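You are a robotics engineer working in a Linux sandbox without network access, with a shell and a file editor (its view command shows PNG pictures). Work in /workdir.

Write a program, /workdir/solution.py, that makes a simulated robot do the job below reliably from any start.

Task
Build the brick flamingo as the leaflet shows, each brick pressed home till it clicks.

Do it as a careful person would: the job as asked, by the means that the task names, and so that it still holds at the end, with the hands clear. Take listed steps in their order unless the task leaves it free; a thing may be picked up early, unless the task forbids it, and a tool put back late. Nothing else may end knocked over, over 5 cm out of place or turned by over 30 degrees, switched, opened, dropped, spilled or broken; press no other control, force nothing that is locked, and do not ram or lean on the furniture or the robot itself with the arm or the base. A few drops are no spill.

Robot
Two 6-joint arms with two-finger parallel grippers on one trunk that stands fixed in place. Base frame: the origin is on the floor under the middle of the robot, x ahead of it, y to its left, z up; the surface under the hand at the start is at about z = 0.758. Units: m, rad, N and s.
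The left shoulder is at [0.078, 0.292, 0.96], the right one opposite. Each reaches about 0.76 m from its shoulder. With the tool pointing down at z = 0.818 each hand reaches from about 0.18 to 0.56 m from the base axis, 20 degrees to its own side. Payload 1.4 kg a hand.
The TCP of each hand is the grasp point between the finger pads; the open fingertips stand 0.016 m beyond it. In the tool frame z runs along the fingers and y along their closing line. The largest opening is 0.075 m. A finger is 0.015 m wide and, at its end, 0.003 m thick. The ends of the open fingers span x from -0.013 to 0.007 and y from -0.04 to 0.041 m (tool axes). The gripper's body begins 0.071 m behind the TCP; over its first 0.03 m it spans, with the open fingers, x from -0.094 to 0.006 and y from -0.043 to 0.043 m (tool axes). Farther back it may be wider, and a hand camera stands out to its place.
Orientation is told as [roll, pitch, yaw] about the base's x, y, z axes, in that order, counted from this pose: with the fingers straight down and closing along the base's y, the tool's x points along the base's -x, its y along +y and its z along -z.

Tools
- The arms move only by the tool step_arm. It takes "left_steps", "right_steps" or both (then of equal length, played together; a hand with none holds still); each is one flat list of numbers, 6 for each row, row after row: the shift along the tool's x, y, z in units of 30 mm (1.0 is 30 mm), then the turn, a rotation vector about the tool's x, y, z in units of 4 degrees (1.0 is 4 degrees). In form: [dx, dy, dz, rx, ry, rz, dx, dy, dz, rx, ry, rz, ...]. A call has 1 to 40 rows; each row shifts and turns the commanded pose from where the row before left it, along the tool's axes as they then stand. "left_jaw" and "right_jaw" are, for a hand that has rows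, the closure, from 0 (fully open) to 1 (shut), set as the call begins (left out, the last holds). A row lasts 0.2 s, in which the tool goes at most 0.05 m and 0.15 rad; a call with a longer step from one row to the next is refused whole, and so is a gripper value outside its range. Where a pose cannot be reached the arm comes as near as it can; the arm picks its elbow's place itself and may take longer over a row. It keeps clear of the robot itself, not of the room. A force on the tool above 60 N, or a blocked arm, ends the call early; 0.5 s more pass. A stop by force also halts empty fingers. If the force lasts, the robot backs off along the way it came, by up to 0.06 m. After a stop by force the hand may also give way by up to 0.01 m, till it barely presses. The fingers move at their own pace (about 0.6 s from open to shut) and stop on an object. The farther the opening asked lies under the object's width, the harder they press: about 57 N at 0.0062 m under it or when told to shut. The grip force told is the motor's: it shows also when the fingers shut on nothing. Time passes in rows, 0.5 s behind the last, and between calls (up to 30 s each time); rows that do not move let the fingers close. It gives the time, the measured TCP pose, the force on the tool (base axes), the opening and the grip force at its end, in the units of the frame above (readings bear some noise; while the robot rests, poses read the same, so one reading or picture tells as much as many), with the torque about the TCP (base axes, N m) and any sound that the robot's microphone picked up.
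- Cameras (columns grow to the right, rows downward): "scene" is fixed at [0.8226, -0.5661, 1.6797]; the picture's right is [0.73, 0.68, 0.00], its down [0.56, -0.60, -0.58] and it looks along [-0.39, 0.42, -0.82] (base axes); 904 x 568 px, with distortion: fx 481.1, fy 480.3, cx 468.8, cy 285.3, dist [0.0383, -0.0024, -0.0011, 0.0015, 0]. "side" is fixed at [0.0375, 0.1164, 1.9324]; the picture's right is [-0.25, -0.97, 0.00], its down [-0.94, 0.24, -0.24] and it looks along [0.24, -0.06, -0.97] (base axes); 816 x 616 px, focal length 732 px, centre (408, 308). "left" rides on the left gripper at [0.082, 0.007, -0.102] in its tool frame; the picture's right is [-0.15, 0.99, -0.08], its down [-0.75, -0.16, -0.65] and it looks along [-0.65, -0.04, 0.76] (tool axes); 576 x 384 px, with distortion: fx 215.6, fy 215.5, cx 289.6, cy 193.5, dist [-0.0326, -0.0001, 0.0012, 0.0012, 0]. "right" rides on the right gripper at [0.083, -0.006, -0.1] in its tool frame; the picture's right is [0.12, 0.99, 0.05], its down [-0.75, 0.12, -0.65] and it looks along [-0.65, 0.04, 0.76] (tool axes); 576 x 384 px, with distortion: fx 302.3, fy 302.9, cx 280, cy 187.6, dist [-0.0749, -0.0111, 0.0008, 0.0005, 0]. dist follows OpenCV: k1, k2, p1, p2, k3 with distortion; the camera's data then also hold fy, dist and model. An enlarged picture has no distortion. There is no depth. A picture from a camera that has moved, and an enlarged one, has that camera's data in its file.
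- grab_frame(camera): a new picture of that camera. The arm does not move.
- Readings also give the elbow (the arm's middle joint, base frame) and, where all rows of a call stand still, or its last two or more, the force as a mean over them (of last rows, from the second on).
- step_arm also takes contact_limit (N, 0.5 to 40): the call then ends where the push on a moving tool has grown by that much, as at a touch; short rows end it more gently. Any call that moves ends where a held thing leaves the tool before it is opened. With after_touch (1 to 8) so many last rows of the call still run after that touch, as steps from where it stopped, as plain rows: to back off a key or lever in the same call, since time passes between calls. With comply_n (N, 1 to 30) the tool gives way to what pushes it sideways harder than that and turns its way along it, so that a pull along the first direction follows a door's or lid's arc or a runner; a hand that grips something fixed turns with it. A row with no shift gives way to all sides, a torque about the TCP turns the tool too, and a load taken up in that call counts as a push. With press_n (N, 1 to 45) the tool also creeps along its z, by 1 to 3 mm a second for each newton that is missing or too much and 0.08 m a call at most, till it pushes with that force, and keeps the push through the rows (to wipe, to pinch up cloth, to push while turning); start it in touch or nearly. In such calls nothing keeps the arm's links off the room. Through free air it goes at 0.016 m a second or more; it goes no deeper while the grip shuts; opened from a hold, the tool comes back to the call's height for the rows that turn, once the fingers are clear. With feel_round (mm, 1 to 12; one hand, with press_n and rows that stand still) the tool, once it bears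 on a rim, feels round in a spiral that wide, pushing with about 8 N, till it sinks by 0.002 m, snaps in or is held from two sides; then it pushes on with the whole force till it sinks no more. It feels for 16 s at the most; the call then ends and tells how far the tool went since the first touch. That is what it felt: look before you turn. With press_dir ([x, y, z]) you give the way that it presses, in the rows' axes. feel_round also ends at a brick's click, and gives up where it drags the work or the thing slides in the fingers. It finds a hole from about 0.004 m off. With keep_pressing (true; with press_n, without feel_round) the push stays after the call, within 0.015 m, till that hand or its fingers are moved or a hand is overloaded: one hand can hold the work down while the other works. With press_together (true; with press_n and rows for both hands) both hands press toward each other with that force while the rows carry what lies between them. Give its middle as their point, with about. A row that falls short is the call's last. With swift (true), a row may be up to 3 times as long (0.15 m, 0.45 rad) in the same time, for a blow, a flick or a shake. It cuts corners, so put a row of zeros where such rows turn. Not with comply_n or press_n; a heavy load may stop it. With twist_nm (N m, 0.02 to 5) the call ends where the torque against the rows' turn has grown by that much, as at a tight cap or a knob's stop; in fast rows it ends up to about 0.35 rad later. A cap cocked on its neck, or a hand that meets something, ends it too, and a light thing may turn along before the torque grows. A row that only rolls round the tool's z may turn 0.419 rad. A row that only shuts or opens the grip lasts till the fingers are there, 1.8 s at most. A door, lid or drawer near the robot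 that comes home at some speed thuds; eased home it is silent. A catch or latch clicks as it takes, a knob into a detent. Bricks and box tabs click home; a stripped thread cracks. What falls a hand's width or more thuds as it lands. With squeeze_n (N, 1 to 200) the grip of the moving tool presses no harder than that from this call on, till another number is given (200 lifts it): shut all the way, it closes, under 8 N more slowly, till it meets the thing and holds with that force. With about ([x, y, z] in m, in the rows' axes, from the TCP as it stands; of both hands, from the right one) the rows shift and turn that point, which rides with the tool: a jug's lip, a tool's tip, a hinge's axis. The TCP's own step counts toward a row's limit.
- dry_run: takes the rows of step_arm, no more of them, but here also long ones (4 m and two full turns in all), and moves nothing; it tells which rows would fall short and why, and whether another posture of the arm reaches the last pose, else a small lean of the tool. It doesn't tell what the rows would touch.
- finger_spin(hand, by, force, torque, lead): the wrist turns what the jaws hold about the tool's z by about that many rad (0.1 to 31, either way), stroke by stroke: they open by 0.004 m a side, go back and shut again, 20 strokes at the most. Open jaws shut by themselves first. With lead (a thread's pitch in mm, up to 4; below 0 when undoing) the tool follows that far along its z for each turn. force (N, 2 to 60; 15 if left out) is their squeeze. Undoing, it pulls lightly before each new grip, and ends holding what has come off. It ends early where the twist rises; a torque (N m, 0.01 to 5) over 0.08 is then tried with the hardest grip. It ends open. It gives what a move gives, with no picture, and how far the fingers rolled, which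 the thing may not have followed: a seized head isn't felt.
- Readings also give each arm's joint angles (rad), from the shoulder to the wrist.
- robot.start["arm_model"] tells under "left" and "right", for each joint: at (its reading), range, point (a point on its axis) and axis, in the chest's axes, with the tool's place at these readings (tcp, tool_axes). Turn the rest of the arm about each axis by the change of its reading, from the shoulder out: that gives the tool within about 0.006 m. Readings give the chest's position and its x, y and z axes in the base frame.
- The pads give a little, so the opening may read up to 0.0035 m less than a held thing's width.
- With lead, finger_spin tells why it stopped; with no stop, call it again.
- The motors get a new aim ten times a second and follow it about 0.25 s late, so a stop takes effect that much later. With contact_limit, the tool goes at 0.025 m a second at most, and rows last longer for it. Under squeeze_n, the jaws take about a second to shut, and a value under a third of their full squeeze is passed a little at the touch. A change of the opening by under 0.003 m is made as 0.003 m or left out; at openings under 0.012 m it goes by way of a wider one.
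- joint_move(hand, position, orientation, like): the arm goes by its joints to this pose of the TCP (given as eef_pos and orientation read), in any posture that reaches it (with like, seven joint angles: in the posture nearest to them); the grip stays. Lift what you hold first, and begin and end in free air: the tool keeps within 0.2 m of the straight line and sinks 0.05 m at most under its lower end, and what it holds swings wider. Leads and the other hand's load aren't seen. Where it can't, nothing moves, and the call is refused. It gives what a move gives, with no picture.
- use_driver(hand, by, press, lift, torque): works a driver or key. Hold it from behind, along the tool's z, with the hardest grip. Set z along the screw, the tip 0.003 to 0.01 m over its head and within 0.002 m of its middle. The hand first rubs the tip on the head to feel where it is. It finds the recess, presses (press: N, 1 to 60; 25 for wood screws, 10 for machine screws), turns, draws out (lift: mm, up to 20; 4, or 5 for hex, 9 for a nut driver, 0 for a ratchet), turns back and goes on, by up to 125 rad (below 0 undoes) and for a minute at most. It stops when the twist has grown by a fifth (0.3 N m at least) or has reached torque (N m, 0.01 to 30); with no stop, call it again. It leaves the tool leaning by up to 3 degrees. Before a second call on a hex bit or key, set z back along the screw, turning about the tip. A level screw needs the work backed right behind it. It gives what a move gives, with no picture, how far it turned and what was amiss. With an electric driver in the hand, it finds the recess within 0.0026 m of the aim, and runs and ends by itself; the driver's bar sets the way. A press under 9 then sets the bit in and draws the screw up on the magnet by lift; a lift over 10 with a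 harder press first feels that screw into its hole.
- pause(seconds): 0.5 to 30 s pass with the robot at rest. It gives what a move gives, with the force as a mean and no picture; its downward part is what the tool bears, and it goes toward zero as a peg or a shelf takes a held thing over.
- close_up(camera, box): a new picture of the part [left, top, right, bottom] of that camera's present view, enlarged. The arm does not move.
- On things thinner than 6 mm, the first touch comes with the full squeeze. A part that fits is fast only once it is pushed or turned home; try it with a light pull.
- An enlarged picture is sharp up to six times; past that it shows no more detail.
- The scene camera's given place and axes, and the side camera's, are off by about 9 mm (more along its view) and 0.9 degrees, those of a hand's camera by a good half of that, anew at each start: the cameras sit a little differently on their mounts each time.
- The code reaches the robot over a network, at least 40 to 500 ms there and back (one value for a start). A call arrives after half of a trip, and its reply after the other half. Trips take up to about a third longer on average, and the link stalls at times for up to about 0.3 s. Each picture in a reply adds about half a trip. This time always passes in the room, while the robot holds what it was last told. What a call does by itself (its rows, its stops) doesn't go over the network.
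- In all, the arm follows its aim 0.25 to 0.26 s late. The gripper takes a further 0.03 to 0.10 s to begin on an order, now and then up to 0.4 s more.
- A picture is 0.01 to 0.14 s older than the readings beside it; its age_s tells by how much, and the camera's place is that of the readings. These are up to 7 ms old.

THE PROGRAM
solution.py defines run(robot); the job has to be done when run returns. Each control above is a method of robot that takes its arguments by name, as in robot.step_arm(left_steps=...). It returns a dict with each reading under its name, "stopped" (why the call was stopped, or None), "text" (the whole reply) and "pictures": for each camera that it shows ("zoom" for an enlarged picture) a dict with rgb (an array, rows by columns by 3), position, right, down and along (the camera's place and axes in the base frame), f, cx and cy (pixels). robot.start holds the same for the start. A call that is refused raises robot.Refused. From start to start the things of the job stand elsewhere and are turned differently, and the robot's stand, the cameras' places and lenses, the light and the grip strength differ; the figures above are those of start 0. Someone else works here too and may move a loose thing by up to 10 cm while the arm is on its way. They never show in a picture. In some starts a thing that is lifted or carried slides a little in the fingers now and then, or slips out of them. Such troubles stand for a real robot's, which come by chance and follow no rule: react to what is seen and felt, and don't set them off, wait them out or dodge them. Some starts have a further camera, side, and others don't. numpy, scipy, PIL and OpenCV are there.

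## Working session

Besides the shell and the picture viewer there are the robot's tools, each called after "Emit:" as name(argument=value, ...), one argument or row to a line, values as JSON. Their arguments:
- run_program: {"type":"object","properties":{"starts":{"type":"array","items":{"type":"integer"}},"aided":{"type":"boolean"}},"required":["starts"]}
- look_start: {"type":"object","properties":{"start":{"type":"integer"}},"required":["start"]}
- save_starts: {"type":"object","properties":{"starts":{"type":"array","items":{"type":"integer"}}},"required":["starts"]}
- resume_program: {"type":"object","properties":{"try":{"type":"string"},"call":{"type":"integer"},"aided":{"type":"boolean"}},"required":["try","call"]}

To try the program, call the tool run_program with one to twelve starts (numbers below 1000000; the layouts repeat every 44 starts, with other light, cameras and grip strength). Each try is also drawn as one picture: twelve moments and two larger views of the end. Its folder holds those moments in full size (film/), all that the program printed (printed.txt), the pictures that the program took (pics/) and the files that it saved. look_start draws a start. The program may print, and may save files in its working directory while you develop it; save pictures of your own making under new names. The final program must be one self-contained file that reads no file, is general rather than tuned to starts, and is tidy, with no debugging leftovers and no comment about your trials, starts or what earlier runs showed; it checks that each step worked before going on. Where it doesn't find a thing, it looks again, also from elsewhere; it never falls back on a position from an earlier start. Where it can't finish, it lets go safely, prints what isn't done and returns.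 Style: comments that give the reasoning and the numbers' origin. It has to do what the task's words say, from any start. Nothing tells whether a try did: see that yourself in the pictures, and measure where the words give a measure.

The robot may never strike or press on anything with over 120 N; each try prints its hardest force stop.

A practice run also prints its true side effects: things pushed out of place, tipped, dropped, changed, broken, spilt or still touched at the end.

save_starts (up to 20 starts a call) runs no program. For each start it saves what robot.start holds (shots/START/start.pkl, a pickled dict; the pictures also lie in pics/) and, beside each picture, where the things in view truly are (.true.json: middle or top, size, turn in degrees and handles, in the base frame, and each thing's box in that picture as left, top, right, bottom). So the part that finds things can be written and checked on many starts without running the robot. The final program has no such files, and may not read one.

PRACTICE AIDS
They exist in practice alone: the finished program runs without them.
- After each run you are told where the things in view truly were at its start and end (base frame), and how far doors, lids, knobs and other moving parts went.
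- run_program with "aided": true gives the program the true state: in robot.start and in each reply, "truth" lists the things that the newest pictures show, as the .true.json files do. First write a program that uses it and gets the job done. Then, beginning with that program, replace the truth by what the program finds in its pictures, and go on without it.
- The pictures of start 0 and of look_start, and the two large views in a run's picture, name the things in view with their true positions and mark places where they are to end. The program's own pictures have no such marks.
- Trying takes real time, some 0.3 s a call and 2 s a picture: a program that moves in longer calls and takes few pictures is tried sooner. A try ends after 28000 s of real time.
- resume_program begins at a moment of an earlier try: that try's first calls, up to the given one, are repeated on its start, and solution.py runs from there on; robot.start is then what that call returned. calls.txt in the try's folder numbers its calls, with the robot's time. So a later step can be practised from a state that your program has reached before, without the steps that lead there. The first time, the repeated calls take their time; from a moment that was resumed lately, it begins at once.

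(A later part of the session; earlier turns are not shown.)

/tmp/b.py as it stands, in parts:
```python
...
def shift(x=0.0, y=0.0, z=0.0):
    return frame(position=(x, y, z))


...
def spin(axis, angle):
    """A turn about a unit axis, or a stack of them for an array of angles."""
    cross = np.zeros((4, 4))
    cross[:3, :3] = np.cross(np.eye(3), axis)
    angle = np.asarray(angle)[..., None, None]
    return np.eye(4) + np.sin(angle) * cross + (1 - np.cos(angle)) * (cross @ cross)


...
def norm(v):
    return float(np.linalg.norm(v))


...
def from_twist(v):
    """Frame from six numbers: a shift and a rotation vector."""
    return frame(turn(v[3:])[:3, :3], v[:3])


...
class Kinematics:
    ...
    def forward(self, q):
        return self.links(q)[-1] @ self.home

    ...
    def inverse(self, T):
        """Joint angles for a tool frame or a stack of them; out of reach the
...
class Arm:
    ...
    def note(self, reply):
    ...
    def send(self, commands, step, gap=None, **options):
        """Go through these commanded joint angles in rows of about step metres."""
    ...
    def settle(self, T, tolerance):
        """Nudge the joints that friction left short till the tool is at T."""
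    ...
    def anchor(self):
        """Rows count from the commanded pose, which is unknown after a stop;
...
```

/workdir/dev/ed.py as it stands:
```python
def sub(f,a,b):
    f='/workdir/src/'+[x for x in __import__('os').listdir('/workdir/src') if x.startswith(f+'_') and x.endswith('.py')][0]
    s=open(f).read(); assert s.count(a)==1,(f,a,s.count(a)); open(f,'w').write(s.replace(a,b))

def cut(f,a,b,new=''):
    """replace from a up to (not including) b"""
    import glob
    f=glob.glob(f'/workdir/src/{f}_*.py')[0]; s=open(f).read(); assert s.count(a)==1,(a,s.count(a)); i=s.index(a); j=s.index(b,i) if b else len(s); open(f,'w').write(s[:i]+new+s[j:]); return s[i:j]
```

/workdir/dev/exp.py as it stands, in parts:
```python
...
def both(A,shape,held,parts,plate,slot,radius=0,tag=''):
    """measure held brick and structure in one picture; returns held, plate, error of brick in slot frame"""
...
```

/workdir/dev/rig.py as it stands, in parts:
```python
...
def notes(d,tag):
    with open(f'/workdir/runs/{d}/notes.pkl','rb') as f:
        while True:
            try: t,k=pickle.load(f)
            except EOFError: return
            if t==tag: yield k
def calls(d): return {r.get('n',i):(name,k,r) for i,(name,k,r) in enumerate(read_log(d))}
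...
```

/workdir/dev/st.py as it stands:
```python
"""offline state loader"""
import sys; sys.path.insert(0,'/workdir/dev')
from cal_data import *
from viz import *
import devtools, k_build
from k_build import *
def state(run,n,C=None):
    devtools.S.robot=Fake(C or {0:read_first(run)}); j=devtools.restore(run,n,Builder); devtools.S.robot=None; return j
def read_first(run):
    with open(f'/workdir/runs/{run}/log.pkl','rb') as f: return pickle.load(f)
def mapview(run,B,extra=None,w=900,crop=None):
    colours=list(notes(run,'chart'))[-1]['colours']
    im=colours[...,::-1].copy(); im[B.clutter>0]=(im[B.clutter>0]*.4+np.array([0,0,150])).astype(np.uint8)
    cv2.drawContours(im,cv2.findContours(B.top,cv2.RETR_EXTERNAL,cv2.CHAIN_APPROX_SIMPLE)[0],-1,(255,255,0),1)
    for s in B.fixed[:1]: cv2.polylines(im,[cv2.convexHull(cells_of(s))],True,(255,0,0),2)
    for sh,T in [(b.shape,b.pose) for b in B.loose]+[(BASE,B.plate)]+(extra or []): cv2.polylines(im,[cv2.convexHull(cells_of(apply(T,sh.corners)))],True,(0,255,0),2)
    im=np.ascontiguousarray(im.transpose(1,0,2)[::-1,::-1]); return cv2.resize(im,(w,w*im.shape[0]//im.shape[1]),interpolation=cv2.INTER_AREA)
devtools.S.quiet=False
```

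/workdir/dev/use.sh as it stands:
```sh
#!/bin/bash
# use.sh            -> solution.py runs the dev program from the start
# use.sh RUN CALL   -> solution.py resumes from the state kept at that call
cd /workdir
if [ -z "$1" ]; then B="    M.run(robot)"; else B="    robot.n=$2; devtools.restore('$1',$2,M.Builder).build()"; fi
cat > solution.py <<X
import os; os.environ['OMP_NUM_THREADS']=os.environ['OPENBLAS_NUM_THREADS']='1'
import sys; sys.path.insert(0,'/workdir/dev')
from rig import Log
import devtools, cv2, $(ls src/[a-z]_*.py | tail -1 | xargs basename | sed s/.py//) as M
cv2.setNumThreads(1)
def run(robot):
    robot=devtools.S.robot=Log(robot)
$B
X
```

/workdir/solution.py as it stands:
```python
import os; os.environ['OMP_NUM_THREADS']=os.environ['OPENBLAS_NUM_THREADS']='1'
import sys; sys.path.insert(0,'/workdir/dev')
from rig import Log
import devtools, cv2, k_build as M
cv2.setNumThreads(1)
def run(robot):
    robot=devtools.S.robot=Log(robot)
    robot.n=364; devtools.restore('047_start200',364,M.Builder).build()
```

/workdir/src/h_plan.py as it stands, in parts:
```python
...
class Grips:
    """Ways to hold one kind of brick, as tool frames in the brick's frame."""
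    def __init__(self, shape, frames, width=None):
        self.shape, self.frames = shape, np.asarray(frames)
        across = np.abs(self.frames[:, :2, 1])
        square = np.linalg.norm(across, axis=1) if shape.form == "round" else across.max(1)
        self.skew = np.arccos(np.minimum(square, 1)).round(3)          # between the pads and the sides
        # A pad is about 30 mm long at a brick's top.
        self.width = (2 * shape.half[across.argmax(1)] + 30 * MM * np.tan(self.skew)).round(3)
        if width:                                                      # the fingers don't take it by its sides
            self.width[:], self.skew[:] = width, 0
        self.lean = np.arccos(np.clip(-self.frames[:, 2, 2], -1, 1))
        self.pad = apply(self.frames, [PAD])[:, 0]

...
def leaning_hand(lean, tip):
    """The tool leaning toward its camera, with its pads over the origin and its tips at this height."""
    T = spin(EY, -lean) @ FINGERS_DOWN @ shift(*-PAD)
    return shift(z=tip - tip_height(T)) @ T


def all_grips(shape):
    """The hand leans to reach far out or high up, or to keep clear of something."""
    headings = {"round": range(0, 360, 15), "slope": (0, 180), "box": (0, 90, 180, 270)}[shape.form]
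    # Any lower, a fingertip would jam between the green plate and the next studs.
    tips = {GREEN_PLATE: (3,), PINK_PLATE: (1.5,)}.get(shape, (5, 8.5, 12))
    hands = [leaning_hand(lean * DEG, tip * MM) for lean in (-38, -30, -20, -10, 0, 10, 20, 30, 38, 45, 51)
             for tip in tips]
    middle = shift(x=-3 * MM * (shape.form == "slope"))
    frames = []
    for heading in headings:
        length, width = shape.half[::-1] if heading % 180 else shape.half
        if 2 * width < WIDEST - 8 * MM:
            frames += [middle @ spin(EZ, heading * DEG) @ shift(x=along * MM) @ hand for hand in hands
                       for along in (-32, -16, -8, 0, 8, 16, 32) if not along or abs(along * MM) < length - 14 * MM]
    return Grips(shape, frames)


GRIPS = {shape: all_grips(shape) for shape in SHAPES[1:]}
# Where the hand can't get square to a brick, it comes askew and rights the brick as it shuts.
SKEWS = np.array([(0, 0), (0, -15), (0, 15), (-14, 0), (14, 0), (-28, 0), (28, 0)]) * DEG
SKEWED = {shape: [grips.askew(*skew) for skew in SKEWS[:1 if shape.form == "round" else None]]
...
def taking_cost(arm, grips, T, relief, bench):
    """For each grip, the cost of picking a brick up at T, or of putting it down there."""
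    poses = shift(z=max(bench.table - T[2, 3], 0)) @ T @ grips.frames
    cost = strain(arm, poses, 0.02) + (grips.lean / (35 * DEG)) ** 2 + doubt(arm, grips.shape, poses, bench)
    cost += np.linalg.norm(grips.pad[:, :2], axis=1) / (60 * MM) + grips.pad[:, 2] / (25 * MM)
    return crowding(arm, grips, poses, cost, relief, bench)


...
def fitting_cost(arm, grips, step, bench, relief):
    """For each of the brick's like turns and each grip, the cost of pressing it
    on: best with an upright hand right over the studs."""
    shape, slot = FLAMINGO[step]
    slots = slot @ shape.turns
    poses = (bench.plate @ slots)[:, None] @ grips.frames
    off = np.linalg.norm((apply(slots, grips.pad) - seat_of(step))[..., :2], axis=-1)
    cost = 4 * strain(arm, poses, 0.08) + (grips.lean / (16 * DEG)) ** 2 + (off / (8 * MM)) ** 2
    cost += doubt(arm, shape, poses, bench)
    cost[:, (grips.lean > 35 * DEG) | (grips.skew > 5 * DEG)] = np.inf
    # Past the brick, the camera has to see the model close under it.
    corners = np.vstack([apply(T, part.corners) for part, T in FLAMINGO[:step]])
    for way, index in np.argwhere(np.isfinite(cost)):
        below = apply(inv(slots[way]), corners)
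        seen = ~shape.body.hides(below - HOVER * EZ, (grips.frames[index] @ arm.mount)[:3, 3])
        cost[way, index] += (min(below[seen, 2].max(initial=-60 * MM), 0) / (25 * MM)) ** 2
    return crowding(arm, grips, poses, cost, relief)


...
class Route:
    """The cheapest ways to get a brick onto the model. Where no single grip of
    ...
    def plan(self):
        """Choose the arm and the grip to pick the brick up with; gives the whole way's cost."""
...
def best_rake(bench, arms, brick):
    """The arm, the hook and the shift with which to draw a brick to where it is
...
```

View /tmp/m.png

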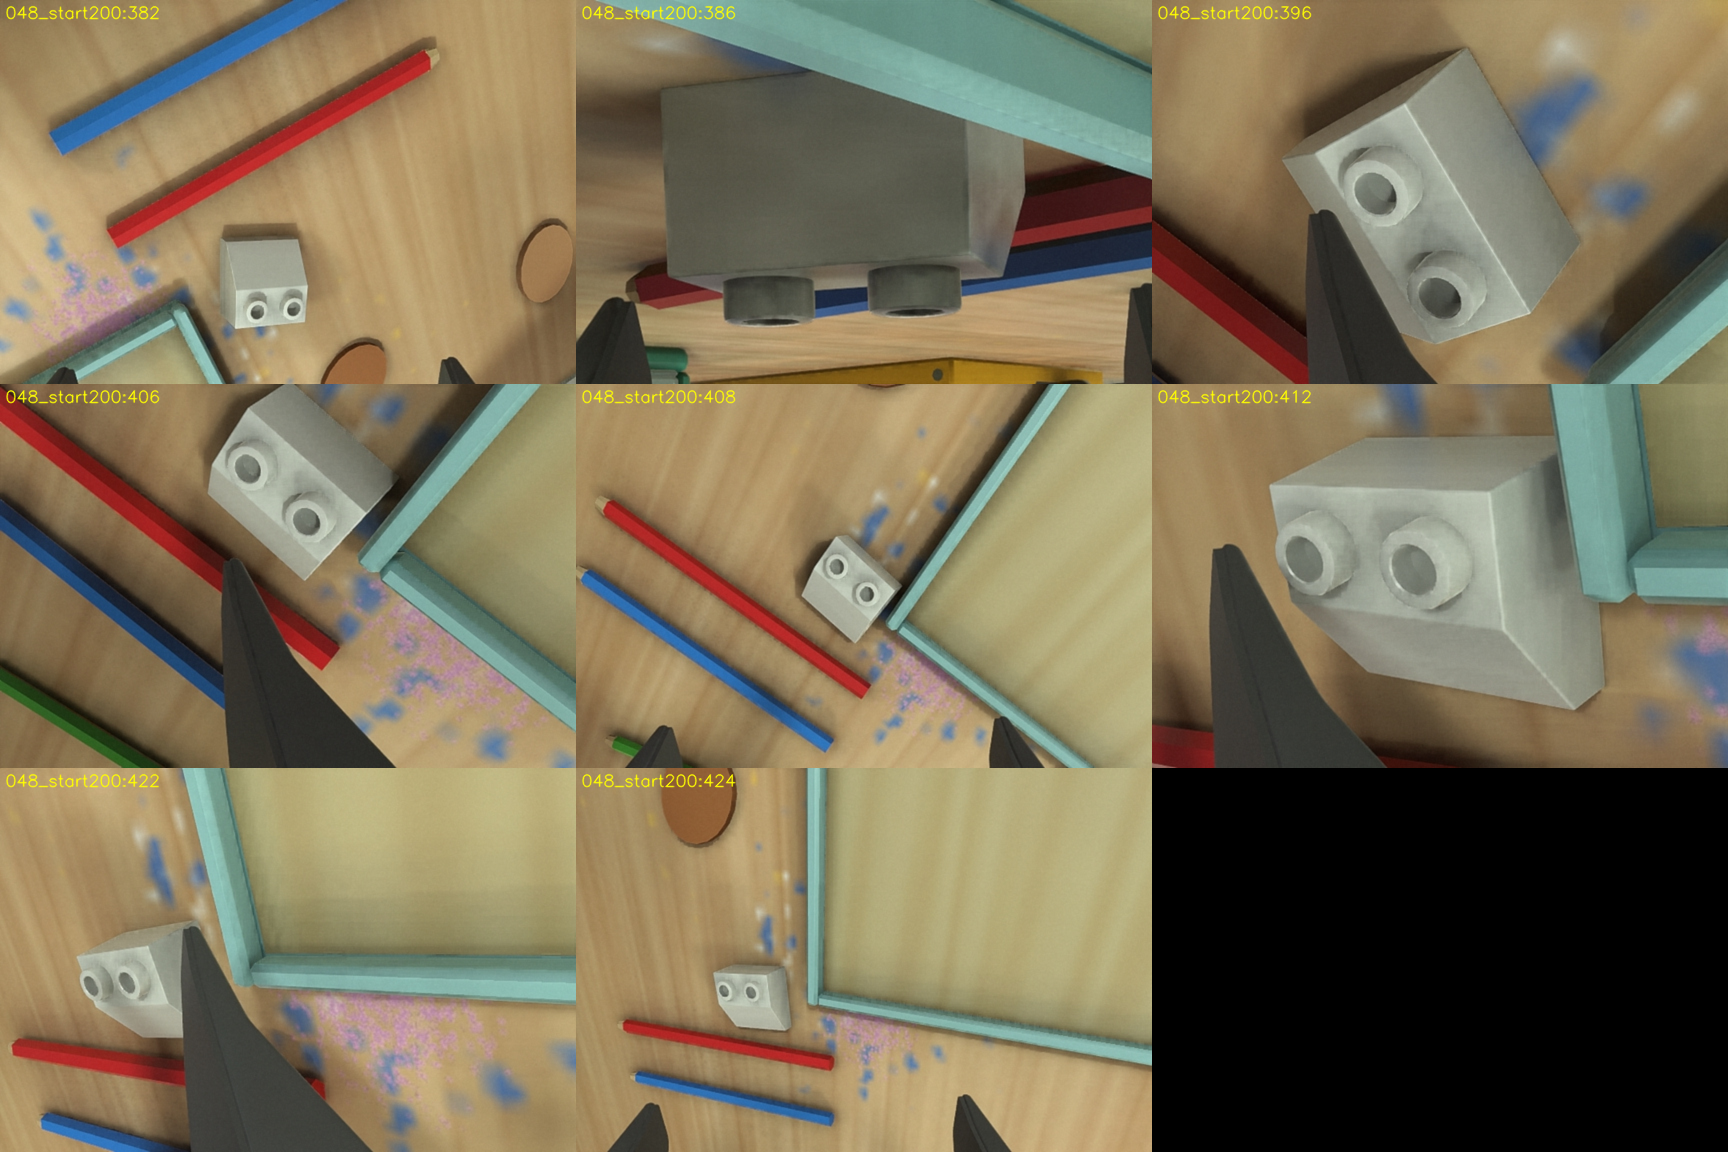

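```bash
cd /workdir; python3 - <<'X'
import re,glob,numpy as np
rows=[]
for f in sorted(glob.glob('runs/04[1-8]*/out.txt')):
    L=open(f).read().split('\n'); q=None
    for i,l in enumerate(L):
        if re.match(r'#\d+ (pick|rake) ',l): q=np.array(re.findall(r'\[(.*?)\]',l)[-1].split(),float); kind=l.split()[1]
        m=re.match(r'#(\d+) +settled \[(.*?)\]',l)
        if m and q is not None: rows.append((f.split('/')[1],int(m[1]),kind,q,np.array(m[2].split(),float),'INTERR' in L[i+1]))
el=np.array([r[3][2] for r in rows]); e=np.array([np.linalg.norm(r[4]) for r in rows])
for a,b in ((-2,-.8),(-.8,-.6),(-.6,-.4),(-.4,-.2),(-.2,.2),(.2,2)):
    k=(el>a)&(el<=b); print(a,b,k.sum(),np.percentile(e[k],[50,75,90,97]).round(1))
for r in rows:
    if np.linalg.norm(r[4])>4: print(*r)
X
```

```text
-2 -0.8 91 [2.2 3.7 6.3 9.8]
-0.8 -0.6 114 [1.3 2.7 4.1 6.4]
-0.6 -0.4 116 [1.2 2.4 3.1 3.7]
-0.4 -0.2 113 [1.2 2.1 2.9 4.4]
-0.2 0.2 316 [1.  1.2 2.1 3.4]
0.2 2 362 [1.  1.1 1.8 2.8]
041_start135 593 pick [-1.05  1.16 -0.78 -0.49  0.14  0.92] [-1.96  2.2  -7.35] False
041_start137 345 pick [ 0.4   1.31 -0.91 -0.75 -0.83 -1.11] [2.92 1.18 8.62] True
041_start137 559 pick [-0.87  1.2  -0.84 -0.53 -0.03 -0.18] [-2.07  2.72 -2.74] False
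041_start139 581 pick [-1.05  1.25 -0.95 -0.52  0.27  0.85] [ 2.18 -2.16  5.59] False
041_start144 531 pick [ 1.02  1.21 -0.81 -0.4  -0.    1.76] [-3.61 -1.67 -3.58] False
042_start142 348 pick [ 0.69  0.46  0.5  -0.96 -0.    1.4 ] [2.47 1.63 2.71] False
042_start148 235 pick [-0.01  0.83 -0.12 -0.71  0.   -1.13] [-2.55 -0.38 -3.08] False
042_start148 393 pick [ 0.41  1.23 -0.86 -0.74 -0.38 -0.76] [ 1.17 -0.67  3.78] False
042_start152 400 pick [-0.13  1.16 -0.77 -0.54 -0.1  -0.62] [-2.99 -0.08 -3.1 ] False
042_start152 481 pick [-0.47  1.27 -0.86 -0.52  0.33 -1.91] [-4.29  4.95 -7.96] False
042_start152 504 pick [-0.89  1.13 -0.71 -0.73 -0.18 -0.52] [-2.28  3.84  0.36] False
042_start153 1023 pick [-0.22  0.86 -0.13 -0.8   0.05 -1.71] [-0.78  0.98  9.85] True
042_start153 1033 pick [-0.22  0.89 -0.21 -0.77  0.52  1.4 ] [-0.94 -0.18 11.  ] True
042_start156 382 pick [-0.21  1.26 -0.75 -1.27  0.52  0.48] [-2.7   0.47 -4.82] False
043_start153 733 pick [-0.13  0.95 -0.33 -0.58 -0.17 -1.8 ] [ 0.59 -0.09 10.  ] True
043_start159 574 pick [-0.49  1.04 -0.56 -0.48  0.   -1.66] [-2.72  1.46 -2.97] False
043_start160 430 pick [-0.09  1.08 -0.62 -0.55  0.14  0.96] [-2.62  1.29 -2.91] False
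043_start164 570 pick [ 0.09  1.23 -0.88 -0.42  0.16 -1.94] [3.16 1.38 2.84] False
044_start155 442 pick [ 0.15  1.17 -0.75 -0.89 -0.25 -0.45] [-1.42  0.8   4.52] False
044_start155 897 pick [ 0.62  1.16 -0.65 -1.09 -0.35 -0.48] [-1.19 -1.97 -3.42] False
044_start165 383 pick [-0.03  1.28 -0.92 -0.48  0.33 -1.93] [ 4.67 -0.07  5.81] False
044_start170 547 pick [-0.2   1.19 -0.82 -0.4   0.17  1.39] [-3.19 -0.98 -2.91] False
044_start176 489 pick [-0.48  1.16 -0.74 -0.66 -0.25 -0.79] [ 1.92 -3.67  6.88] True
044_start177 240 pick [ 0.18  1.15 -0.75 -0.4  -0.   -1.82] [6.11 0.74 3.2 ] False
044_start178 504 pick [-0.35  1.26 -0.89 -0.45  0.15 -2.05] [ 4.47 -1.95  9.7 ] True
044_start178 514 pick [-0.22  1.24 -0.88 -0.68 -0.11 -0.32] [ 2.84 -0.19 16.  ] True
044_start178 530 pick [-0.3   0.45  0.59 -1.04  0.   -1.1 ] [-0.65  0.65  5.74] False
044_start179 402 pick [ 0.04  1.26 -0.91 -0.64  0.45  0.97] [-3.36 -0.23 -4.04] False
044_start179 554 pick [-1.04  1.21 -0.89 -0.42  0.14  0.9 ] [ 1.33 -2.75  3.94] False
044_start180 724 pick [ 0.62  1.26 -0.95 -0.47 -0.08 -0.5 ] [-1.63 -1.63 -3.53] False
044_start181 352 pick [-0.1   0.82 -0.13 -0.69  0.   -1.05] [-3.39  1.87 -2.35] False
044_start181 644 pick [-0.04  0.79 -0.06 -0.81 -0.15 -1.06] [3.1  1.68 2.45] False
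044_start183 641 pick [-0.34  1.23 -0.84 -0.76 -0.57 -0.95] [-1.06  1.49 -3.59] False
045_start190 168 pick [-0.73  1.13 -0.65 -0.48  0.   -1.71] [-5.72  5.3  -6.15] False
045_start190 220 pick [-0.01  0.54  0.44 -0.98  0.   -1.21] [-4.07  0.2  -0.6 ] False
045_start191 590 pick [ 0.88  0.86 -0.23 -0.78  0.1   0.58] [-3.87 -2.01 -4.52] False
045_start191 609 pick [ 0.3   0.45  0.5  -1.    0.17  1.26] [-5.72 -1.76 -3.32] False
045_start192 264 pick [-0.53  0.82 -0.08 -0.74  0.    1.05] [-3.87  2.14 -3.25] False
045_start192 301 pick [ 0.22  1.1  -0.64 -0.46 -0.    0.15] [-3.26 -1.33 -2.79] False
045_start192 334 pick [-0.38  0.66  0.19 -0.99  0.11  0.69] [-5.64  2.14 -3.17] False
045_start192 645 pick [-0.17  0.96 -0.42 -0.71 -0.03 -0.16] [-2.15  0.04 -3.55] False
045_start193 278 pick [ 0.2   1.25 -0.96 -0.29 -0.   -1.83] [-3.21 -0.75 -5.31] False
045_start194 432 pick [-0.53  0.97 -0.37 -0.61  0.   -1.17] [-3.62  0.6  -2.98] False
045_start195 425 pick [-0.61  1.31 -0.98 -0.39 -0.17  1.88] [-4.37  4.61 -6.01] False
045_start195 650 pick [ 0.31  0.84 -0.14 -0.7  -0.    1.26] [-2.6 -0.9 -3.3] False
045_start195 669 pick [ 0.42  0.56  0.37 -0.93 -0.    1.15] [-6.12 -3.3  -3.53] False
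047_start200 374 rake [-0.18  1.48 -0.95 -1.63 -0.21 -1.68] [ 1.67 -1.43  6.19] False
048_start200 374 rake [-0.18  1.51 -0.93 -1.77 -0.22 -1.66] [ 1.33 -0.29  5.77] False
048_start200 390 pick [-0.22  1.33 -0.9  -1.07  0.67  0.69] [ 5.67 -0.47  7.63] True
048_start200 400 rake [-0.07  1.17 -0.69 -1.07  0.19  1.84] [-1.22 -0.18 -4.02] False
```

```bash
cd /workdir; grep -n -A12 "def settle" src/e_arm.py; grep -n -A28 "def send" src/e_arm.py | grep DEV; cat dev/cal_data.py | head -30
```

```text
217:    def settle(self, T, tolerance):
218-        """Nudge the joints that friction left short till the tool is at T."""
219-        for _ in range(4):
220-            if norm((self.pose - T)[:3, 3]) < tolerance:
221-                break
222-            miss, lead = self.kin.inverse(T) - self.joints, self.sent - self.read
223-            push = np.sign(miss) * np.maximum(np.sign(miss) * lead, 0.6 * FRICTION) + miss
224-            self.send([self.read + np.where(np.abs(miss) > 0.12 * FRICTION, push, lead)], 10 * MM)
225-
226-    def anchor(self):
227-        """Rows count from the commanded pose, which is unknown after a stop;
228-        a joint move to where the hand is sets it anew."""
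229-        aim = self.told.forward(self.read)
import sys; sys.path.insert(0,'/workdir/dev')
from rig import *
import devtools, json, os
devtools.S.quiet=True
from k_build import *
from viz import true_pose
class Fake:
    def __init__(s,C): s.C=C; s.start=C[0][2]
    def close_up(s,**k): return {'pictures':{'zoom':zoom(s.C,s.n)}}
def truth(start):
    out={}
    import glob
    for f in glob.glob(f'/workdir/shots/{start}/pics/*.true.json'):
        d=json.load(open(f)); d=d if isinstance(d,list) else d['things']
        for t in d:
            sh,T=true_pose(t); out[tuple(T[:3,3].round(3))]=(sh,T)
    return list(out.values())
if __name__=='__main__':
  for run in sys.argv[1:]:
    C=calls(run); R=Fake(C); arms={h:Arm(R,h) for h in('left','right')}; tr=truth(run.split('start')[1])
    pl=[T for s,T in tr if s is BASE][0]; got=set(); data=[]
    for n in sorted(C)[1:150]:
        name,k,r=C[n]; R.n=n
        if name!='close_up' and 'left_orientation' not in r: continue
        if name!='close_up':
            for a in arms.values(): a.note(r)
            if k.get('left_jaw',0)>.9 or k.get('right_jaw',0)>.9: break
        elif k['camera'] in arms:
            a=arms[k['camera']]
            if a.hand not in got:
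```

```bash
cd /workdir; cat > dev/leads.py <<'X'
"""leads.py RUN:N ... -> command leads and joint moves (mrad) over the calls before N"""
import sys; sys.path.insert(0,'/workdir/dev')
from st import *
def history(run,C=None):
    C=C or calls(run); n0=min(k['n'] for k in notes(run,'state')); j=state(run,n0); out={}
    for n in sorted(C):
        if n<=n0: continue
        name,k,r=C[n]
        for a in j.arms:
            if name=='joint_move' and k['hand']==a.hand: a.sent=a.read; a.note(r)
            if name=='step_arm' and a.hand+'_steps' in k:
                T=a.told.forward(a.sent); rows=np.reshape(k[a.hand+'_steps'],(-1,6))
                for row in rows: T=T@from_twist(row*ROW_UNITS)
                s0,r0=a.sent,a.read; a.sent=a.told.inverse(T); a.note(r)
                out[n]=dict(hand=a.hand,rows=len(rows),s0=s0,r0=r0,s1=a.sent,r1=a.read)
                if r['stopped']: a.sent=a.read
    return out
if __name__=='__main__':
  for a in sys.argv[1:]:
    run,N=a.split(':'); N=int(N); H=history(run); print(a)
    for n in range(N-5,N+1):
        if n in H:
            h=H[n]; f=lambda v:' '.join('%6.1f'%x for x in v*1e3)
            print(n,h['rows'],'push',f(h['s1']-h['r0']),'| moved',f(h['r1']-h['r0']),'| lead',f(h['s1']-h['r1']))
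X
python3 dev/leads.py 048_start200:390 048_start200:374 045_start190:168 045_start195:425 044_start178:504 045_start195:669 045_start192:334
```

```text
048_start200:390
385 8 push   -9.5   -4.4  301.3 -272.1   15.0   19.8 | moved   -6.4  -12.5  264.5 -236.8    8.1   17.8 | lead   -3.1    8.1   36.8  -35.2    6.9    2.0
387 2 push    3.9   52.9  -53.9  -35.2    6.9  -10.9 | moved    4.3   48.1  -75.3  -11.3    0.4   -2.7 | lead   -0.4    4.8   21.4  -23.9    6.4   -8.3
388 2 push   -5.5  -11.6   46.3   11.5    6.4  -11.7 | moved   -2.7   -3.2   22.6   25.0   -0.0   -7.1 | lead   -2.8   -8.4   23.7  -13.5    6.5   -4.6
389 1 push   -2.8   -9.9   26.0  -27.7    6.5    8.4 | moved   -0.7    1.0    7.9  -10.2    2.4    3.9 | lead   -2.1  -10.9   18.1  -17.5    4.1    4.6
390 2 push    3.1  -13.5  -10.3  -21.8   -7.2    4.6 | moved    2.0   -1.2  -29.1   -5.6   -4.2   -0.3 | lead    1.1  -12.3   18.9  -16.2   -3.0    4.9
048_start200:374
369 6 push   -7.5  151.8 -107.6  -40.2   12.7    9.7 | moved   -5.5  142.3 -110.0  -31.2   13.1    4.0 | lead   -2.0    9.5    2.4   -9.0   -0.4    5.7
371 1 push   -2.0  -28.1   57.7  -37.4   -9.5   -6.3 | moved    0.2   -4.0   29.9  -18.5   -3.3   -2.9 | lead   -2.2  -24.1   27.8  -18.9   -6.2   -3.3
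372 1 push   -2.2  -40.1   50.0  -28.7   -8.2    6.3 | moved   -0.4  -13.2   26.2   -8.8   -1.6    1.8 | lead   -1.8  -26.8   23.8  -19.9   -6.5    4.5
373 2 push   -1.8  -29.6   -8.8  -21.1   -6.5    4.5 | moved    3.0  -11.1    6.4  -14.3   -2.5    3.3 | lead   -4.8  -18.5  -15.2   -6.7   -4.1    1.2
374 3 push   -7.6   17.4  -25.7   15.8    6.3   -8.4 | moved   -2.6    2.0   -7.2    1.1    1.2   -0.9 | lead   -5.0   15.5  -18.5   14.7    5.1   -7.5
   HEARD click, pop, click, pop, click, pop
045_start190:168
163 7 push    5.9   71.9   77.7 -137.3  -14.5  -19.7 | moved    3.4   43.1   89.6 -136.8   -7.1  -12.6 | lead    2.5   28.8  -11.9   -0.4   -7.4   -7.1
165 1 push    4.0   52.1  -39.0    4.9   -7.4   -9.4 | moved    1.2   27.8  -11.9    3.5   -1.6   -1.6 | lead    2.8   24.3  -27.1    1.5   -5.9   -7.9
166 3 push    2.9  -15.5  -42.5    1.4    5.3   -7.9 | moved    0.6   -9.6  -16.5   -9.7    4.7   -5.1 | lead    2.2   -5.8  -26.0   11.1    0.6   -2.8
167 2 push    2.2   10.8  -25.7   20.5   -7.8    9.0 | moved   -0.3    0.8   -2.6    7.0   -1.4    2.2 | lead    2.5   10.0  -23.1   13.5   -6.4    6.8
168 2 push    2.6   14.6   14.2   16.1   -8.6    8.9 | moved   -0.3   -1.8   41.0   -6.9   -1.0    1.9 | lead    2.9   16.4  -26.8   23.0   -7.5    7.0
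   HEARD click, pop
045_start195:425
420 5 push   -5.4   82.7  -12.1  -29.7    0.0  -14.2 | moved   -3.6   84.2  -31.1  -21.5    0.2   -8.0 | lead   -1.7   -1.5   19.0   -8.2   -0.2   -6.2
422 1 push   -3.9  -12.7   23.4  -26.1   -0.1   10.5 | moved   -0.3  -11.5   28.5  -25.5    0.6    6.9 | lead   -3.6   -1.2   -5.1   -0.6   -0.8    3.6
423 1 push   -4.5   17.8  -17.1   17.2   -0.8   -6.0 | moved    0.1  -12.3   22.0   -3.1   -0.0   -1.4 | lead   -4.6   30.1  -39.1   20.3   -0.7   -4.5
424 1 push   -5.7   46.5  -43.0   31.5   -0.7   -4.5 | moved   -0.1    5.4   -4.4    5.1    0.1    0.8 | lead   -5.6   41.1  -38.6   26.4   -0.8   -5.3
425 1 push   -6.5   52.2  -42.7   32.6   -0.8   -5.2 | moved    1.3   -1.6    4.7   -2.1   -0.3   -0.6 | lead   -7.9   53.8  -47.4   34.7   -0.5   -4.7
044_start178:504
499 7 push   10.6  -11.3  243.9 -223.0   -0.8    9.6 | moved    4.7  -36.3  253.0 -220.2    0.6    5.7 | lead    5.9   25.0   -9.2   -2.8   -1.5    3.9
501 1 push   -0.5    6.7   38.3  -36.8   -5.7    3.6 | moved   -2.9   -3.2   33.3  -24.0    0.5    4.8 | lead    2.4   10.0    5.0  -12.8   -6.2   -1.2
502 1 push    2.5   -1.3   14.8  -20.7   -8.0  -14.3 | moved   -0.3   -3.9    7.9   -5.3   -0.6   -2.9 | lead    2.8    2.6    7.0  -15.3   -7.4  -11.5
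503 1 push    3.0   -4.4    8.0  -17.4   -8.5  -12.8 | moved    0.5   -5.6   11.8   -9.0    1.0   -0.9 | lead    2.5    1.2   -3.8   -8.4   -9.5  -11.9
504 3 push    2.7    4.7  -82.9   40.4  -11.7  -12.0 | moved    0.2   -0.1  -50.9   31.1   -6.7   -1.4 | lead    2.5    4.8  -32.0    9.4   -5.0  -10.6
   HEARD click, pop
045_start195:669
664 6 push   -4.4  115.9   48.7 -149.5   -0.1   24.3 | moved    1.9  102.0   60.7 -160.7   -0.8   14.0 | lead   -6.3   13.9  -12.0   11.1    0.7   10.3
666 1 push   -9.2   21.1  -25.1   13.2    0.7   -2.2 | moved   -0.1    2.4    0.2    0.7    0.2   -4.0 | lead   -9.1   18.8  -25.3   12.4    0.5    1.8
667 1 push  -10.9   23.6  -38.6   13.7    0.6   11.5 | moved   -1.6   10.4  -13.2    1.7   -0.3    3.6 | lead   -9.3   13.3  -25.4   12.0    0.9    7.9
668 1 push   -9.4  -12.7  -25.7   12.1    1.0   -1.6 | moved    1.4   -1.4   -2.7   -2.6   -1.8   -3.1 | lead  -10.9  -11.2  -23.0   14.7    2.9    1.5
669 2 push  -12.6  -15.4    2.5   16.9    7.0   11.3 | moved   -3.5   -4.0   22.1   -1.4    3.8    2.8 | lead   -9.2  -11.4  -19.6   18.3    3.1    8.6
   HEARD click, pop
   HEARD click, pop
   HEARD click, pop, click, pop, click, pop
045_start192:334
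329 8 push    7.1  139.0   62.0 -179.2   -0.3   -7.9 | moved    8.3  111.4   79.2 -185.3   -1.6   -5.6 | lead   -1.2   27.6  -17.1    6.2    1.4   -2.3
331 1 push   -7.7   35.6  -32.1   11.2    5.5   10.2 | moved   -3.0    6.5   -0.3    1.1   -0.4    1.7 | lead   -4.7   29.1  -31.7   10.1    6.0    8.5
332 1 push   -4.8   29.3  -44.9   14.0    7.4    9.9 | moved   -2.5   -1.0   -5.3   -1.1    3.6    0.7 | lead   -2.2   30.3  -39.7   15.1    3.9    9.1
333 1 push    2.8   32.8  -47.6   20.0   -6.0    9.2 | moved    2.4    0.3  -10.2    1.0   -1.4    1.7 | lead    0.5   32.5  -37.4   19.0   -4.6    7.5
334 2 push    0.3   34.7   -6.5   23.0   -4.7   -3.3 | moved    0.9    5.0   12.9    9.7   -2.3   -2.1 | lead   -0.6   29.7  -19.4   13.2   -2.3   -1.2
```

```bash
cd /workdir; cat > /tmp/sim.py <<'X'
import sys; sys.path.insert(0,'/workdir/dev')
from st import *
j=state('047_start200',364); arm=j.arms[0]; rng=np.random.default_rng(0); F=FRICTION
def J(q): return np.array([(arm.kin.forward(q+1e-4*e)-arm.kin.forward(q))[:3,3]/1e-4 for e in np.eye(6)]).T
def run(rule,n,q,sb):
    Jq=J(q); res=[]; its=[]
    for t in range(1500):
        b=sb*(rng.normal()*np.array([0,-7,16,-12,0,0])+rng.normal(size=6)*[1.5,7,5,3,1,1])*1e-3
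        Ft=np.array([3,11,5,5,6,6])*1e-3*rng.uniform(.6,1.3,6)
        last=rng.choice([-1,1],6); x=np.linalg.lstsq(Jq,rng.normal(size=3)*3e-3,rcond=None)[0]-b; c=x+b+last*Ft; moved=None
        for i in range(n+1):
            if norm(Jq@x)<1.2e-3 or i==n: break
            miss,lead=-x,c-x; c=x+np.where(np.abs(miss)>.12*F,rule(miss,lead,moved),lead)
            d=c-b-x; slide=np.sign(d)*np.maximum(np.abs(d)-Ft,0); moved=slide+(slide!=0)*rng.normal(size=6)*1.5e-3; x=x+moved
        res.append(norm(Jq@x)); its.append(i)
    return (np.percentile(res,[50,75,90,97])*1e3).round(1),np.mean(its).round(1)
def capped(cap): return lambda m,l,mv: l+m+np.sign(m)*np.clip(.6*F-np.sign(m)*l,0,cap*F)
for q in (np.array([0,1.3,-.9,-.6,0,0]),np.array([0,.7,.1,-.8,0,0])):
  for sb in (0.4,1):
    print(q,sb)
    for cap,n in ((99,4),(99,7),(1,4),(1,7),(.5,4),(.5,7),(.3,7),(0,7)): print('  ',cap,n,*run(capped(cap),n,q,sb))
X
python3 /tmp/sim.py; grep -n -A22 "    def pick" src/k_build.py | cut -c1-170
```

```text
[ 0.   1.3 -0.9 -0.6  0.   0. ] 0.4
   99 4 [1.  1.3 2.5 3.9] 2.6
   99 7 [0.9 1.1 1.2 2.8] 3.2
   1 4 [1.  1.2 2.1 3. ] 2.7
   1 7 [0.9 1.1 1.2 2. ] 3.1
   0.5 4 [1.  1.4 2.2 3.1] 2.9
   0.5 7 [0.9 1.1 1.3 2.2] 3.5
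   0.3 7 [0.9 1.1 1.5 2.5] 3.7
   0 7 [1.  1.2 1.8 2.6] 4.3
[ 0.   1.3 -0.9 -0.6  0.   0. ] 1
   99 4 [1.2 2.8 5.  8.3] 3.0
   99 7 [1.  1.2 3.7 7.3] 4.1
   1 4 [1.  1.5 2.7 4.3] 2.9
   1 7 [0.9 1.1 1.6 2.9] 3.7
   0.5 4 [1.  1.5 2.4 3.2] 3.0
   0.5 7 [0.9 1.1 1.6 2.8] 3.8
   0.3 7 [1.  1.1 1.8 2.7] 3.9
   0 7 [1.  1.2 1.8 2.5] 4.2
[ 0.   0.7  0.1 -0.8  0.   0. ] 0.4
   99 4 [0.9 1.1 2.  3.4] 2.3
   99 7 [0.9 1.  1.2 2.1] 2.7
   1 4 [0.9 1.1 1.5 2.4] 2.4
   1 7 [0.9 1.  1.2 1.2] 2.6
   0.5 4 [0.9 1.1 1.8 2.5] 2.6
   0.5 7 [0.9 1.1 1.2 1.3] 2.9
   0.3 7 [0.9 1.1 1.2 1.5] 3.3
   0 7 [0.9 1.1 1.3 1.8] 3.7
[ 0.   0.7  0.1 -0.8  0.   0. ] 1
   99 4 [1.1 2.2 4.2 7.3] 2.8
   99 7 [0.9 1.1 2.5 5.1] 3.7
   1 4 [0.9 1.2 1.9 3.3] 2.6
   1 7 [0.9 1.1 1.2 1.9] 3.0
   0.5 4 [1.  1.2 1.9 2.7] 2.7
   0.5 7 [0.9 1.1 1.2 2.2] 3.3
   0.3 7 [0.9 1.1 1.2 1.8] 3.2
   0 7 [0.9 1.1 1.2 1.7] 3.5
56:    def pick(self, route):
57-        bench, arm, brick, grip, shape = self.bench, route.arm, route.brick, route.grip, route.brick.shape
58-        width, span = Grips(shape, [route.square, grip]).width
59-        trace("pick", arm.hand, shape.name, brick.pose[:3, 3] / MM, "lean", Grips(shape, [grip]).lean / DEG, "twist", Grips(shape, [grip]).skew[0] / DEG, "pad", Grips(
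60-        self.reach_for(arm, brick, grip, span)
61-        # The fingers shut gently at first: a tray whose rim they squeezed along with the brick
62-        # would swing round. Where they meet one, they try again, up to 2.7 mm under the brick's top.
63-        most = max(shape.height - 2.7 * MM - tip_height(route.square), 0)
64-        for higher in np.linspace(0, most, int(most / (2 * MM)) + 1):
65-            if higher:
66-                arm.grip(span + 2 * FINGER_ROOM)
67-                arm.settle(shift(z=higher) @ brick.pose @ grip, 0.8 * MM)
68-            elif (arm.pose - brick.pose @ grip)[2, 3] > shape.height / 4 + 1.5 * MM:
69-                break                            # they have come down on something
70-            arm.send([arm.read] * 5, 10 * MM, gap=0, squeeze_n=2)
71-            trace("   gently", arm.gap / MM, (arm.pose - brick.pose @ grip)[:3, 3] / MM)  # DEV
72-            if arm.gap < span + 4 * MM:
73-                arm.grip(0)
74-                break
75-        if not width - 4 * MM < arm.gap < width + 3.5 * MM:
76-            bench.tried += [arm.pose] * 2        # a touch leaves less doubt than a picture
77-            raise Interrupted(f"the fingers did not shut on the sides of the {shape.name}")
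78-        bench.loose.remove(brick)
```

```bash
cd /workdir; python3 - <<'X'
import sys; sys.path.insert(0,'dev')
from ed import *
cut('e','    def settle(self, T, tolerance):','    def anchor(self):','''    def settle(self, T, tolerance):
        """Nudge the joints that friction left short till the tool is at T. The
        friction is made up for little by little, or a stretched arm would overshoot."""
        nudged = 0
        for _ in range(7):
            off = norm((self.pose - T)[:3, 3])
            if off < tolerance or nudged > 30 * MM:          # by then something stands in the way
                break
            miss, lead, nudged = self.kin.inverse(T) - self.joints, self.sent - self.read, nudged + off
            extra = np.sign(miss) * np.clip(0.6 * FRICTION - np.sign(miss) * lead, 0, 0.6 * FRICTION)
            self.send([self.sent + (miss + extra) * (np.abs(miss) > 0.12 * FRICTION)], 10 * MM)

''')
sub('h','''        self.lean = np.arccos(''','''        # The height of the lower of the two sides that are gripped.
        self.wall = np.where((shape.form == "slope" and not width) & (across.argmax(1) == 0), SLOPE_LIP, shape.height)
        self.lean = np.arccos(''')
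print(cut('h','    headings = {"round"','    return Grips(shape, frames)\n\n\nGRIPS','''    frames = []
    for heading in range(0, 360, 15 if shape.form == "round" else 90):
        length, width = shape.half[::-1] if heading % 180 else shape.half
        # Any lower, a fingertip would jam between the green plate and the next studs.
        tips, middle = {GREEN_PLATE: (3,), PINK_PLATE: (1.5,)}.get(shape, (5, 8.5, 12)), 0
        if shape.form == "slope":         # by its back and its lip, or by the higher part of its sides
            tips, middle = ((1.5,), 0) if heading % 180 else (tips, -3 * MM)
        if 2 * width < WIDEST - 8 * MM:
            frames += [shift(middle) @ spin(EZ, heading * DEG) @ shift(along * MM) @ leaning_hand(lean * DEG, tip * MM)
                       for lean in (-38, -30, -20, -10, 0, 10, 20, 30, 38, 45, 51) for tip in tips
                       for along in (-32, -16, -8, 0, 8, 16, 32) if not along or abs(along * MM) < length - 14 * MM]
'''))
sub('h','''+ grips.pad[:, 2] / (25 * MM)
''','''+ grips.pad[:, 2] / (25 * MM)
    cost += 3 * (grips.wall < grips.shape.height)
''')
sub('k','''        width, span = Grips(shape, [route.square, grip]).width
''','''        both = Grips(shape, [route.square, grip])
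        (width, span), wall = both.width, both.wall[0]
''')
sub('k','''up to 2.7 mm under the brick's top.
        most = max(shape.height - 2.7''','''up to 2.7 mm under the sides' top.
        most = max(wall - 2.7''')
sub('k','> shape.height / 4 + 1.5 * MM','> wall / 4 + 1.5 * MM')
X
cat > dev/plans.py <<'X'
import sys,re,glob,time; sys.path.insert(0,'/workdir/dev')
from st import *
for a in sys.argv[1:]:
    run,n=a.split(':'); j=state(run,int(n)); sh=FLAMINGO[len(j.bench.built)][0]
    for b in j.bench.loose:
        if b.shape is sh:
            r=Route(j.bench,j.arms,b); c=r.plan(); g=Grips(sh,[r.grip]); k=best_rake(j.bench,j.arms,b)
            print(a,sh.name,'cost %.1f'%c,r.arm.hand,'lean',g.lean/DEG,'skew',g.skew/DEG,'wall',g.wall/MM,'rake',k and k[2]/MM)
X
python3 dev/plans.py 048_start200:364 048_start200:382 048_start200:392 048_start200:408 048_start200:424 042_start151:641 042_start156:356 042_start156:374 043_start153:489 043_start163:440 044_start165:387 044_start176:491 045_start195:608
```

```text
    headings = {"round": range(0, 360, 15), "slope": (0, 180), "box": (0, 90, 180, 270)}[shape.form]
    # Any lower, a fingertip would jam between the green plate and the next studs.
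    tips = {GREEN_PLATE: (3,), PINK_PLATE: (1.5,)}.get(shape, (5, 8.5, 12))
    hands = [leaning_hand(lean * DEG, tip * MM) for lean in (-38, -30, -20, -10, 0, 10, 20, 30, 38, 45, 51)
             for tip in tips]
    middle = shift(x=-3 * MM * (shape.form == "slope"))
    frames = []
    for heading in headings:
        length, width = shape.half[::-1] if heading % 180 else shape.half
        if 2 * width < WIDEST - 8 * MM:
            frames += [middle @ spin(EZ, heading * DEG) @ shift(x=along * MM) @ hand for hand in hands
                       for along in (-32, -16, -8, 0, 8, 16, 32) if not along or abs(along * MM) < length - 14 * MM]

048_start200:364 white slope cost inf left lean [38.] skew [0.] wall [19.2] rake [-77.94  45.     0.  ]
048_start200:382 white slope cost 16.6 left lean [51.] skew [13.98] wall [19.2] rake None
048_start200:392 white slope cost 18.4 left lean [33.23] skew [15.01] wall [19.2] rake None
048_start200:408 white slope cost 20.7 left lean [38.] skew [0.] wall [7.1] rake None
048_start200:424 white slope cost 29.6 left lean [38.] skew [0.] wall [7.1] rake None
042_start151:641 black slope cost inf left lean [38.] skew [0.] wall [19.2] rake [-51.96  30.     0.  ]
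042_start156:356 white slope cost inf left lean [38.] skew [0.] wall [19.2] rake [-84.85  84.85   0.  ]
042_start156:374 white slope cost 18.4 left lean [51.] skew [28.02] wall [19.2] rake None
043_start153:489 red slope cost 18.8 right lean [20.] skew [0.] wall [7.1] rake None
043_start163:440 red slope cost 31.4 right lean [15.] skew [15.01] wall [19.2] rake [ -7.76 -28.98   0.  ]
044_start165:387 white slope cost 14.4 left lean [30.] skew [0.] wall [19.2] rake [-51.96 -30.     0.  ]
044_start176:491 red slope cost 11.9 right lean [10.] skew [28.02] wall [19.2] rake [-60.   0.   0.]
045_start195:608 black slope cost inf left lean [38.] skew [0.] wall [19.2] rake [-21.21  21.21   0.  ]
```

```bash
cd /workdir; python3 - <<'X'
import sys; sys.path.insert(0,'dev')
from ed import *
sub('h','(grips.lean > 35 * DEG) | (grips.skew > 5 * DEG)] = np.inf','(grips.lean > 35 * DEG) | (grips.skew > 5 * DEG) | (grips.wall < shape.height)] = np.inf')
X
head -2 runs/048_start200/calls.txt; tail -2 runs/048_start200/calls.txt; dev/use.sh 048_start200 424
```

```text
1 4.0 s step_arm
2 5.0 s joint_move
443 793.7 s step_arm
444 794.7 s joint_move
```

Emit:
resume_program(
  try="048_start200",
  call=424,
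)

```text
start 200: the program ran to its end; ended at 1598 s after 408 calls; force stops 0; side effects: none; picture: runs/049_start200/film.png
truly, at the start (base frame, m): light blue base plate middle [0.479, -0.102, 0.758], turned -95.0 degrees; light green two-by-two building plate middle [0.514, 0.198, 0.763], turned 134.0 degrees; orange round brick middle [0.569, 0.357, 0.764], turned 82.0 degrees; orange round brick middle [0.371, 0.14, 0.764], turned 72.0 degrees; orange round brick middle [0.369, -0.154, 0.764], turned 171.0 degrees; orange round brick middle [0.371, -0.091, 0.764], turned -90.0 degrees; pink two-by-six brick middle [0.576, 0.183, 0.769], turned -93.0 degrees; pink two-by-four brick middle [0.383, -0.344, 0.769], turned 151.0 degrees; white two-by-two sloped brick middle [0.792, 0.186, 0.764], turned 57.0 degrees; pink round brick middle [0.566, -0.013, 0.764], turned -16.0 degrees; red two-by-two sloped brick middle [0.489, -0.312, 0.769], turned 123.0 degrees; pink round brick middle [0.284, -0.358, 0.764], turned 136.0 degrees; pink two-by-three brick middle [0.255, -0.556, 0.764], turned -101.0 degrees; white one-by-two brick middle [0.429, -0.21, 0.764], turned 172.0 degrees; black two-by-two sloped brick middle [0.364, 0.257, 0.764], turned -57.0 degrees; pink two-by-two building plate middle [0.312, -0.172, 0.758], turned -58.0 degrees
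truly, at the end (base frame, m): light blue base plate middle [0.472, -0.1, 0.758], turned -96.0 degrees; light green two-by-two building plate middle [0.447, -0.033, 0.764], turned -96.0 degrees; orange round brick middle [0.469, -0.132, 0.79], turned 174.0 degrees; orange round brick middle [0.474, -0.084, 0.79], turned 174.0 degrees; orange round brick middle [0.469, -0.132, 0.771], turned 174.0 degrees; orange round brick middle [0.474, -0.084, 0.771], turned 84.0 degrees; pink two-by-six brick middle [0.472, -0.1, 0.809], turned -96.0 degrees; pink two-by-four brick middle [0.47, -0.116, 0.828], turned -96.0 degrees; white two-by-two sloped brick middle [0.475, -0.069, 0.828], turned 84.0 degrees; pink round brick middle [0.469, -0.132, 0.867], turned -6.0 degrees; red two-by-two sloped brick middle [0.472, -0.1, 0.848], turned 84.0 degrees; pink round brick middle [0.469, -0.132, 0.848], turned 174.0 degrees; pink two-by-three brick middle [0.468, -0.14, 0.886], turned -96.0 degrees; white one-by-two brick middle [0.47, -0.124, 0.905], turned 174.0 degrees; black two-by-two sloped brick middle [0.467, -0.148, 0.905], turned -96.0 degrees; pink two-by-two building plate middle [0.469, -0.132, 0.918], turned -96.0 degrees
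```

```bash
cd /workdir; cut -c1-170 runs/049_start200/out.txt | head -40; grep settled runs/049_start200/out.txt
```

```text
#424 -- state, built 6 t 86.5 cpu 1.76
#424 search done, missing ()
#424 plan (29.6)
#424 pick left white slope [693 275 752] lean [38] twist 0 pad [0.00 0.00 13] [-0.05 1.37 -1.02 -1.01 -0.02 -0.03]
#426    again white slope 0.852 True [-12 1.04 9.74] 1.34 () 98.3
#426    hindrance 7 2.54
#426 INTERRUPTED the white slope lies otherwise than was thought
#428 -- state, built 6 t 97.1 cpu 4.97
#428 search done, missing ()
#428 plan (21.5)
#428 pick left white slope [681 276 762] lean [38] twist 0 pad [0.00 0.00 13] [-0.05 1.25 -0.80 -1.10 -0.02 -0.02]
#430    again white slope 0.851 True [0.18 -0.08 0.10] 1.38 ((white slope 117)) 117
#432    down 0.858 [2.67 1.63 -3.40] [-3.87 -0.42 6.97]
#439    settled [-0.13 0.98 0.02]
#440    gently 31.3 [0.32 0.79 0.23]
#443    hold 1.01 [0.07 -1.15 0.58 -0.61 -0.21 0.05] 30.7
#443 deliver [inf] 15
#443 put left white slope [354 -48 752] 0
#445    hold 0.939 [0.07 0.42 0.06 0.14 -0.03 0.17] 30.7
#446    landed [-1.83 3.44 -1.29 0.61 0.43 0.10]
#450    left brick 0.934 [0.12 -0.12 -1.07 -0.67 -0.15 -0.33]
#450 -- state, built 6 t 133 cpu 8.93
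#450 search done, missing ()
#450 plan (1.73)
#450 pick right white slope [352 -45 752] lean [0.00] twist 0 pad [-3.00 0.00 13] [0.64 0.77 0.04 -0.81 -0.00 -0.64]
#454    again white slope 0.745 True [-3.37 -2.50 0.76] 0.122 ((white slope 133)) 133
#456    down 0.896 [1.91 -1.03 0.09] [-2.90 -0.01 2.68]
#463    settled [1.58 0.43 0.05]
#464    gently 31.6 [-0.33 -0.76 -0.97]
#467    hold 1.02 [-0.42 0.04 1.82 0.32 0.49 0.25] 30.7
#467 deliver [1.63] inf
#469    build ((0.866 0.903) (0.666 0.67) (0.866 0.903))
#469 attach right white slope [0.55 1.05 -0.75 -0.31 0.00 0.92] lean 0.586
#471    hold 1.02 [-0.03 -0.02 0.02 -0.05 -0.12 0.04] 30.7
#472    measure 1.01 0.91 off [-2.59 -1.08 32 -0.04 -0.05 -0.35] slip [-0.04 0.08 -0.05] place [2.23 2.79 0.70 0.27] F -0.8
#474    measure 1.05 0.928 off [2.47 3.33 14 -0.09 0.31 0.32] slip [-0.01 -0.01 0.00] place [-2.31 -2.41 -0.21 -0.40] F 0.7
#474    hover 0 miss 5.56 [0.37 5.46 4.14 0.91 1.08 0.28] resid [6.38 -16 -7.76 7.86 4.31 4.67]
#476    measure 1.02 0.926 off [1.38 0.17 6.10 -0.32 -0.24 0.01] slip [0.01 0.01 0.00] place [-0.19 -0.09 0.14 0.03] F 0.8
#476    hover 1 miss 0.886 [0.77 0.42 4.27 -0.14 -0.10 -0.03] resid [7.75 -16 -1.72 2.80 3.56 3.28]
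#478    measure 1.02 0.923 off [0.90 -0.16 7.39 -0.14 -0.11 -0.13] slip [0.00 0.00 0.00] place [-0.18 0.32 0.10 -0.09] F 1.1
#439    settled [-0.13 0.98 0.02]
#463    settled [1.58 0.43 0.05]
#492    settled [-1.12 0.00 -0.30]
#532    settled [-0.21 0.49 -0.63]
#568    settled [-0.25 0.61 -0.68]
#601    settled [2.89 2.02 4.00]
#641    settled [0.08 0.04 0.07]
#673    settled [-0.17 0.91 0.63]
#729    settled [-0.81 -0.37 -0.05]
#747    settled [0.56 -0.67 -0.06]
#781    settled [0.01 -0.52 0.70]
#809    top settled 15 right 0.291 10 [-0.07 -0.78 0.61 0.34 -0.06 0.02]
#817    top settled 10 right 0.316 0 [0.31 -0.89 -1.04 0.18 -0.08 0.12]
#822    top settled 7 right -0.08 10 [-0.65 1.05 0.61 0.35 0.05 0.16]
#828    top settled 1 right 4.97 30 [-0.87 0.29 0.18 0.10 -0.34 0.14]
```

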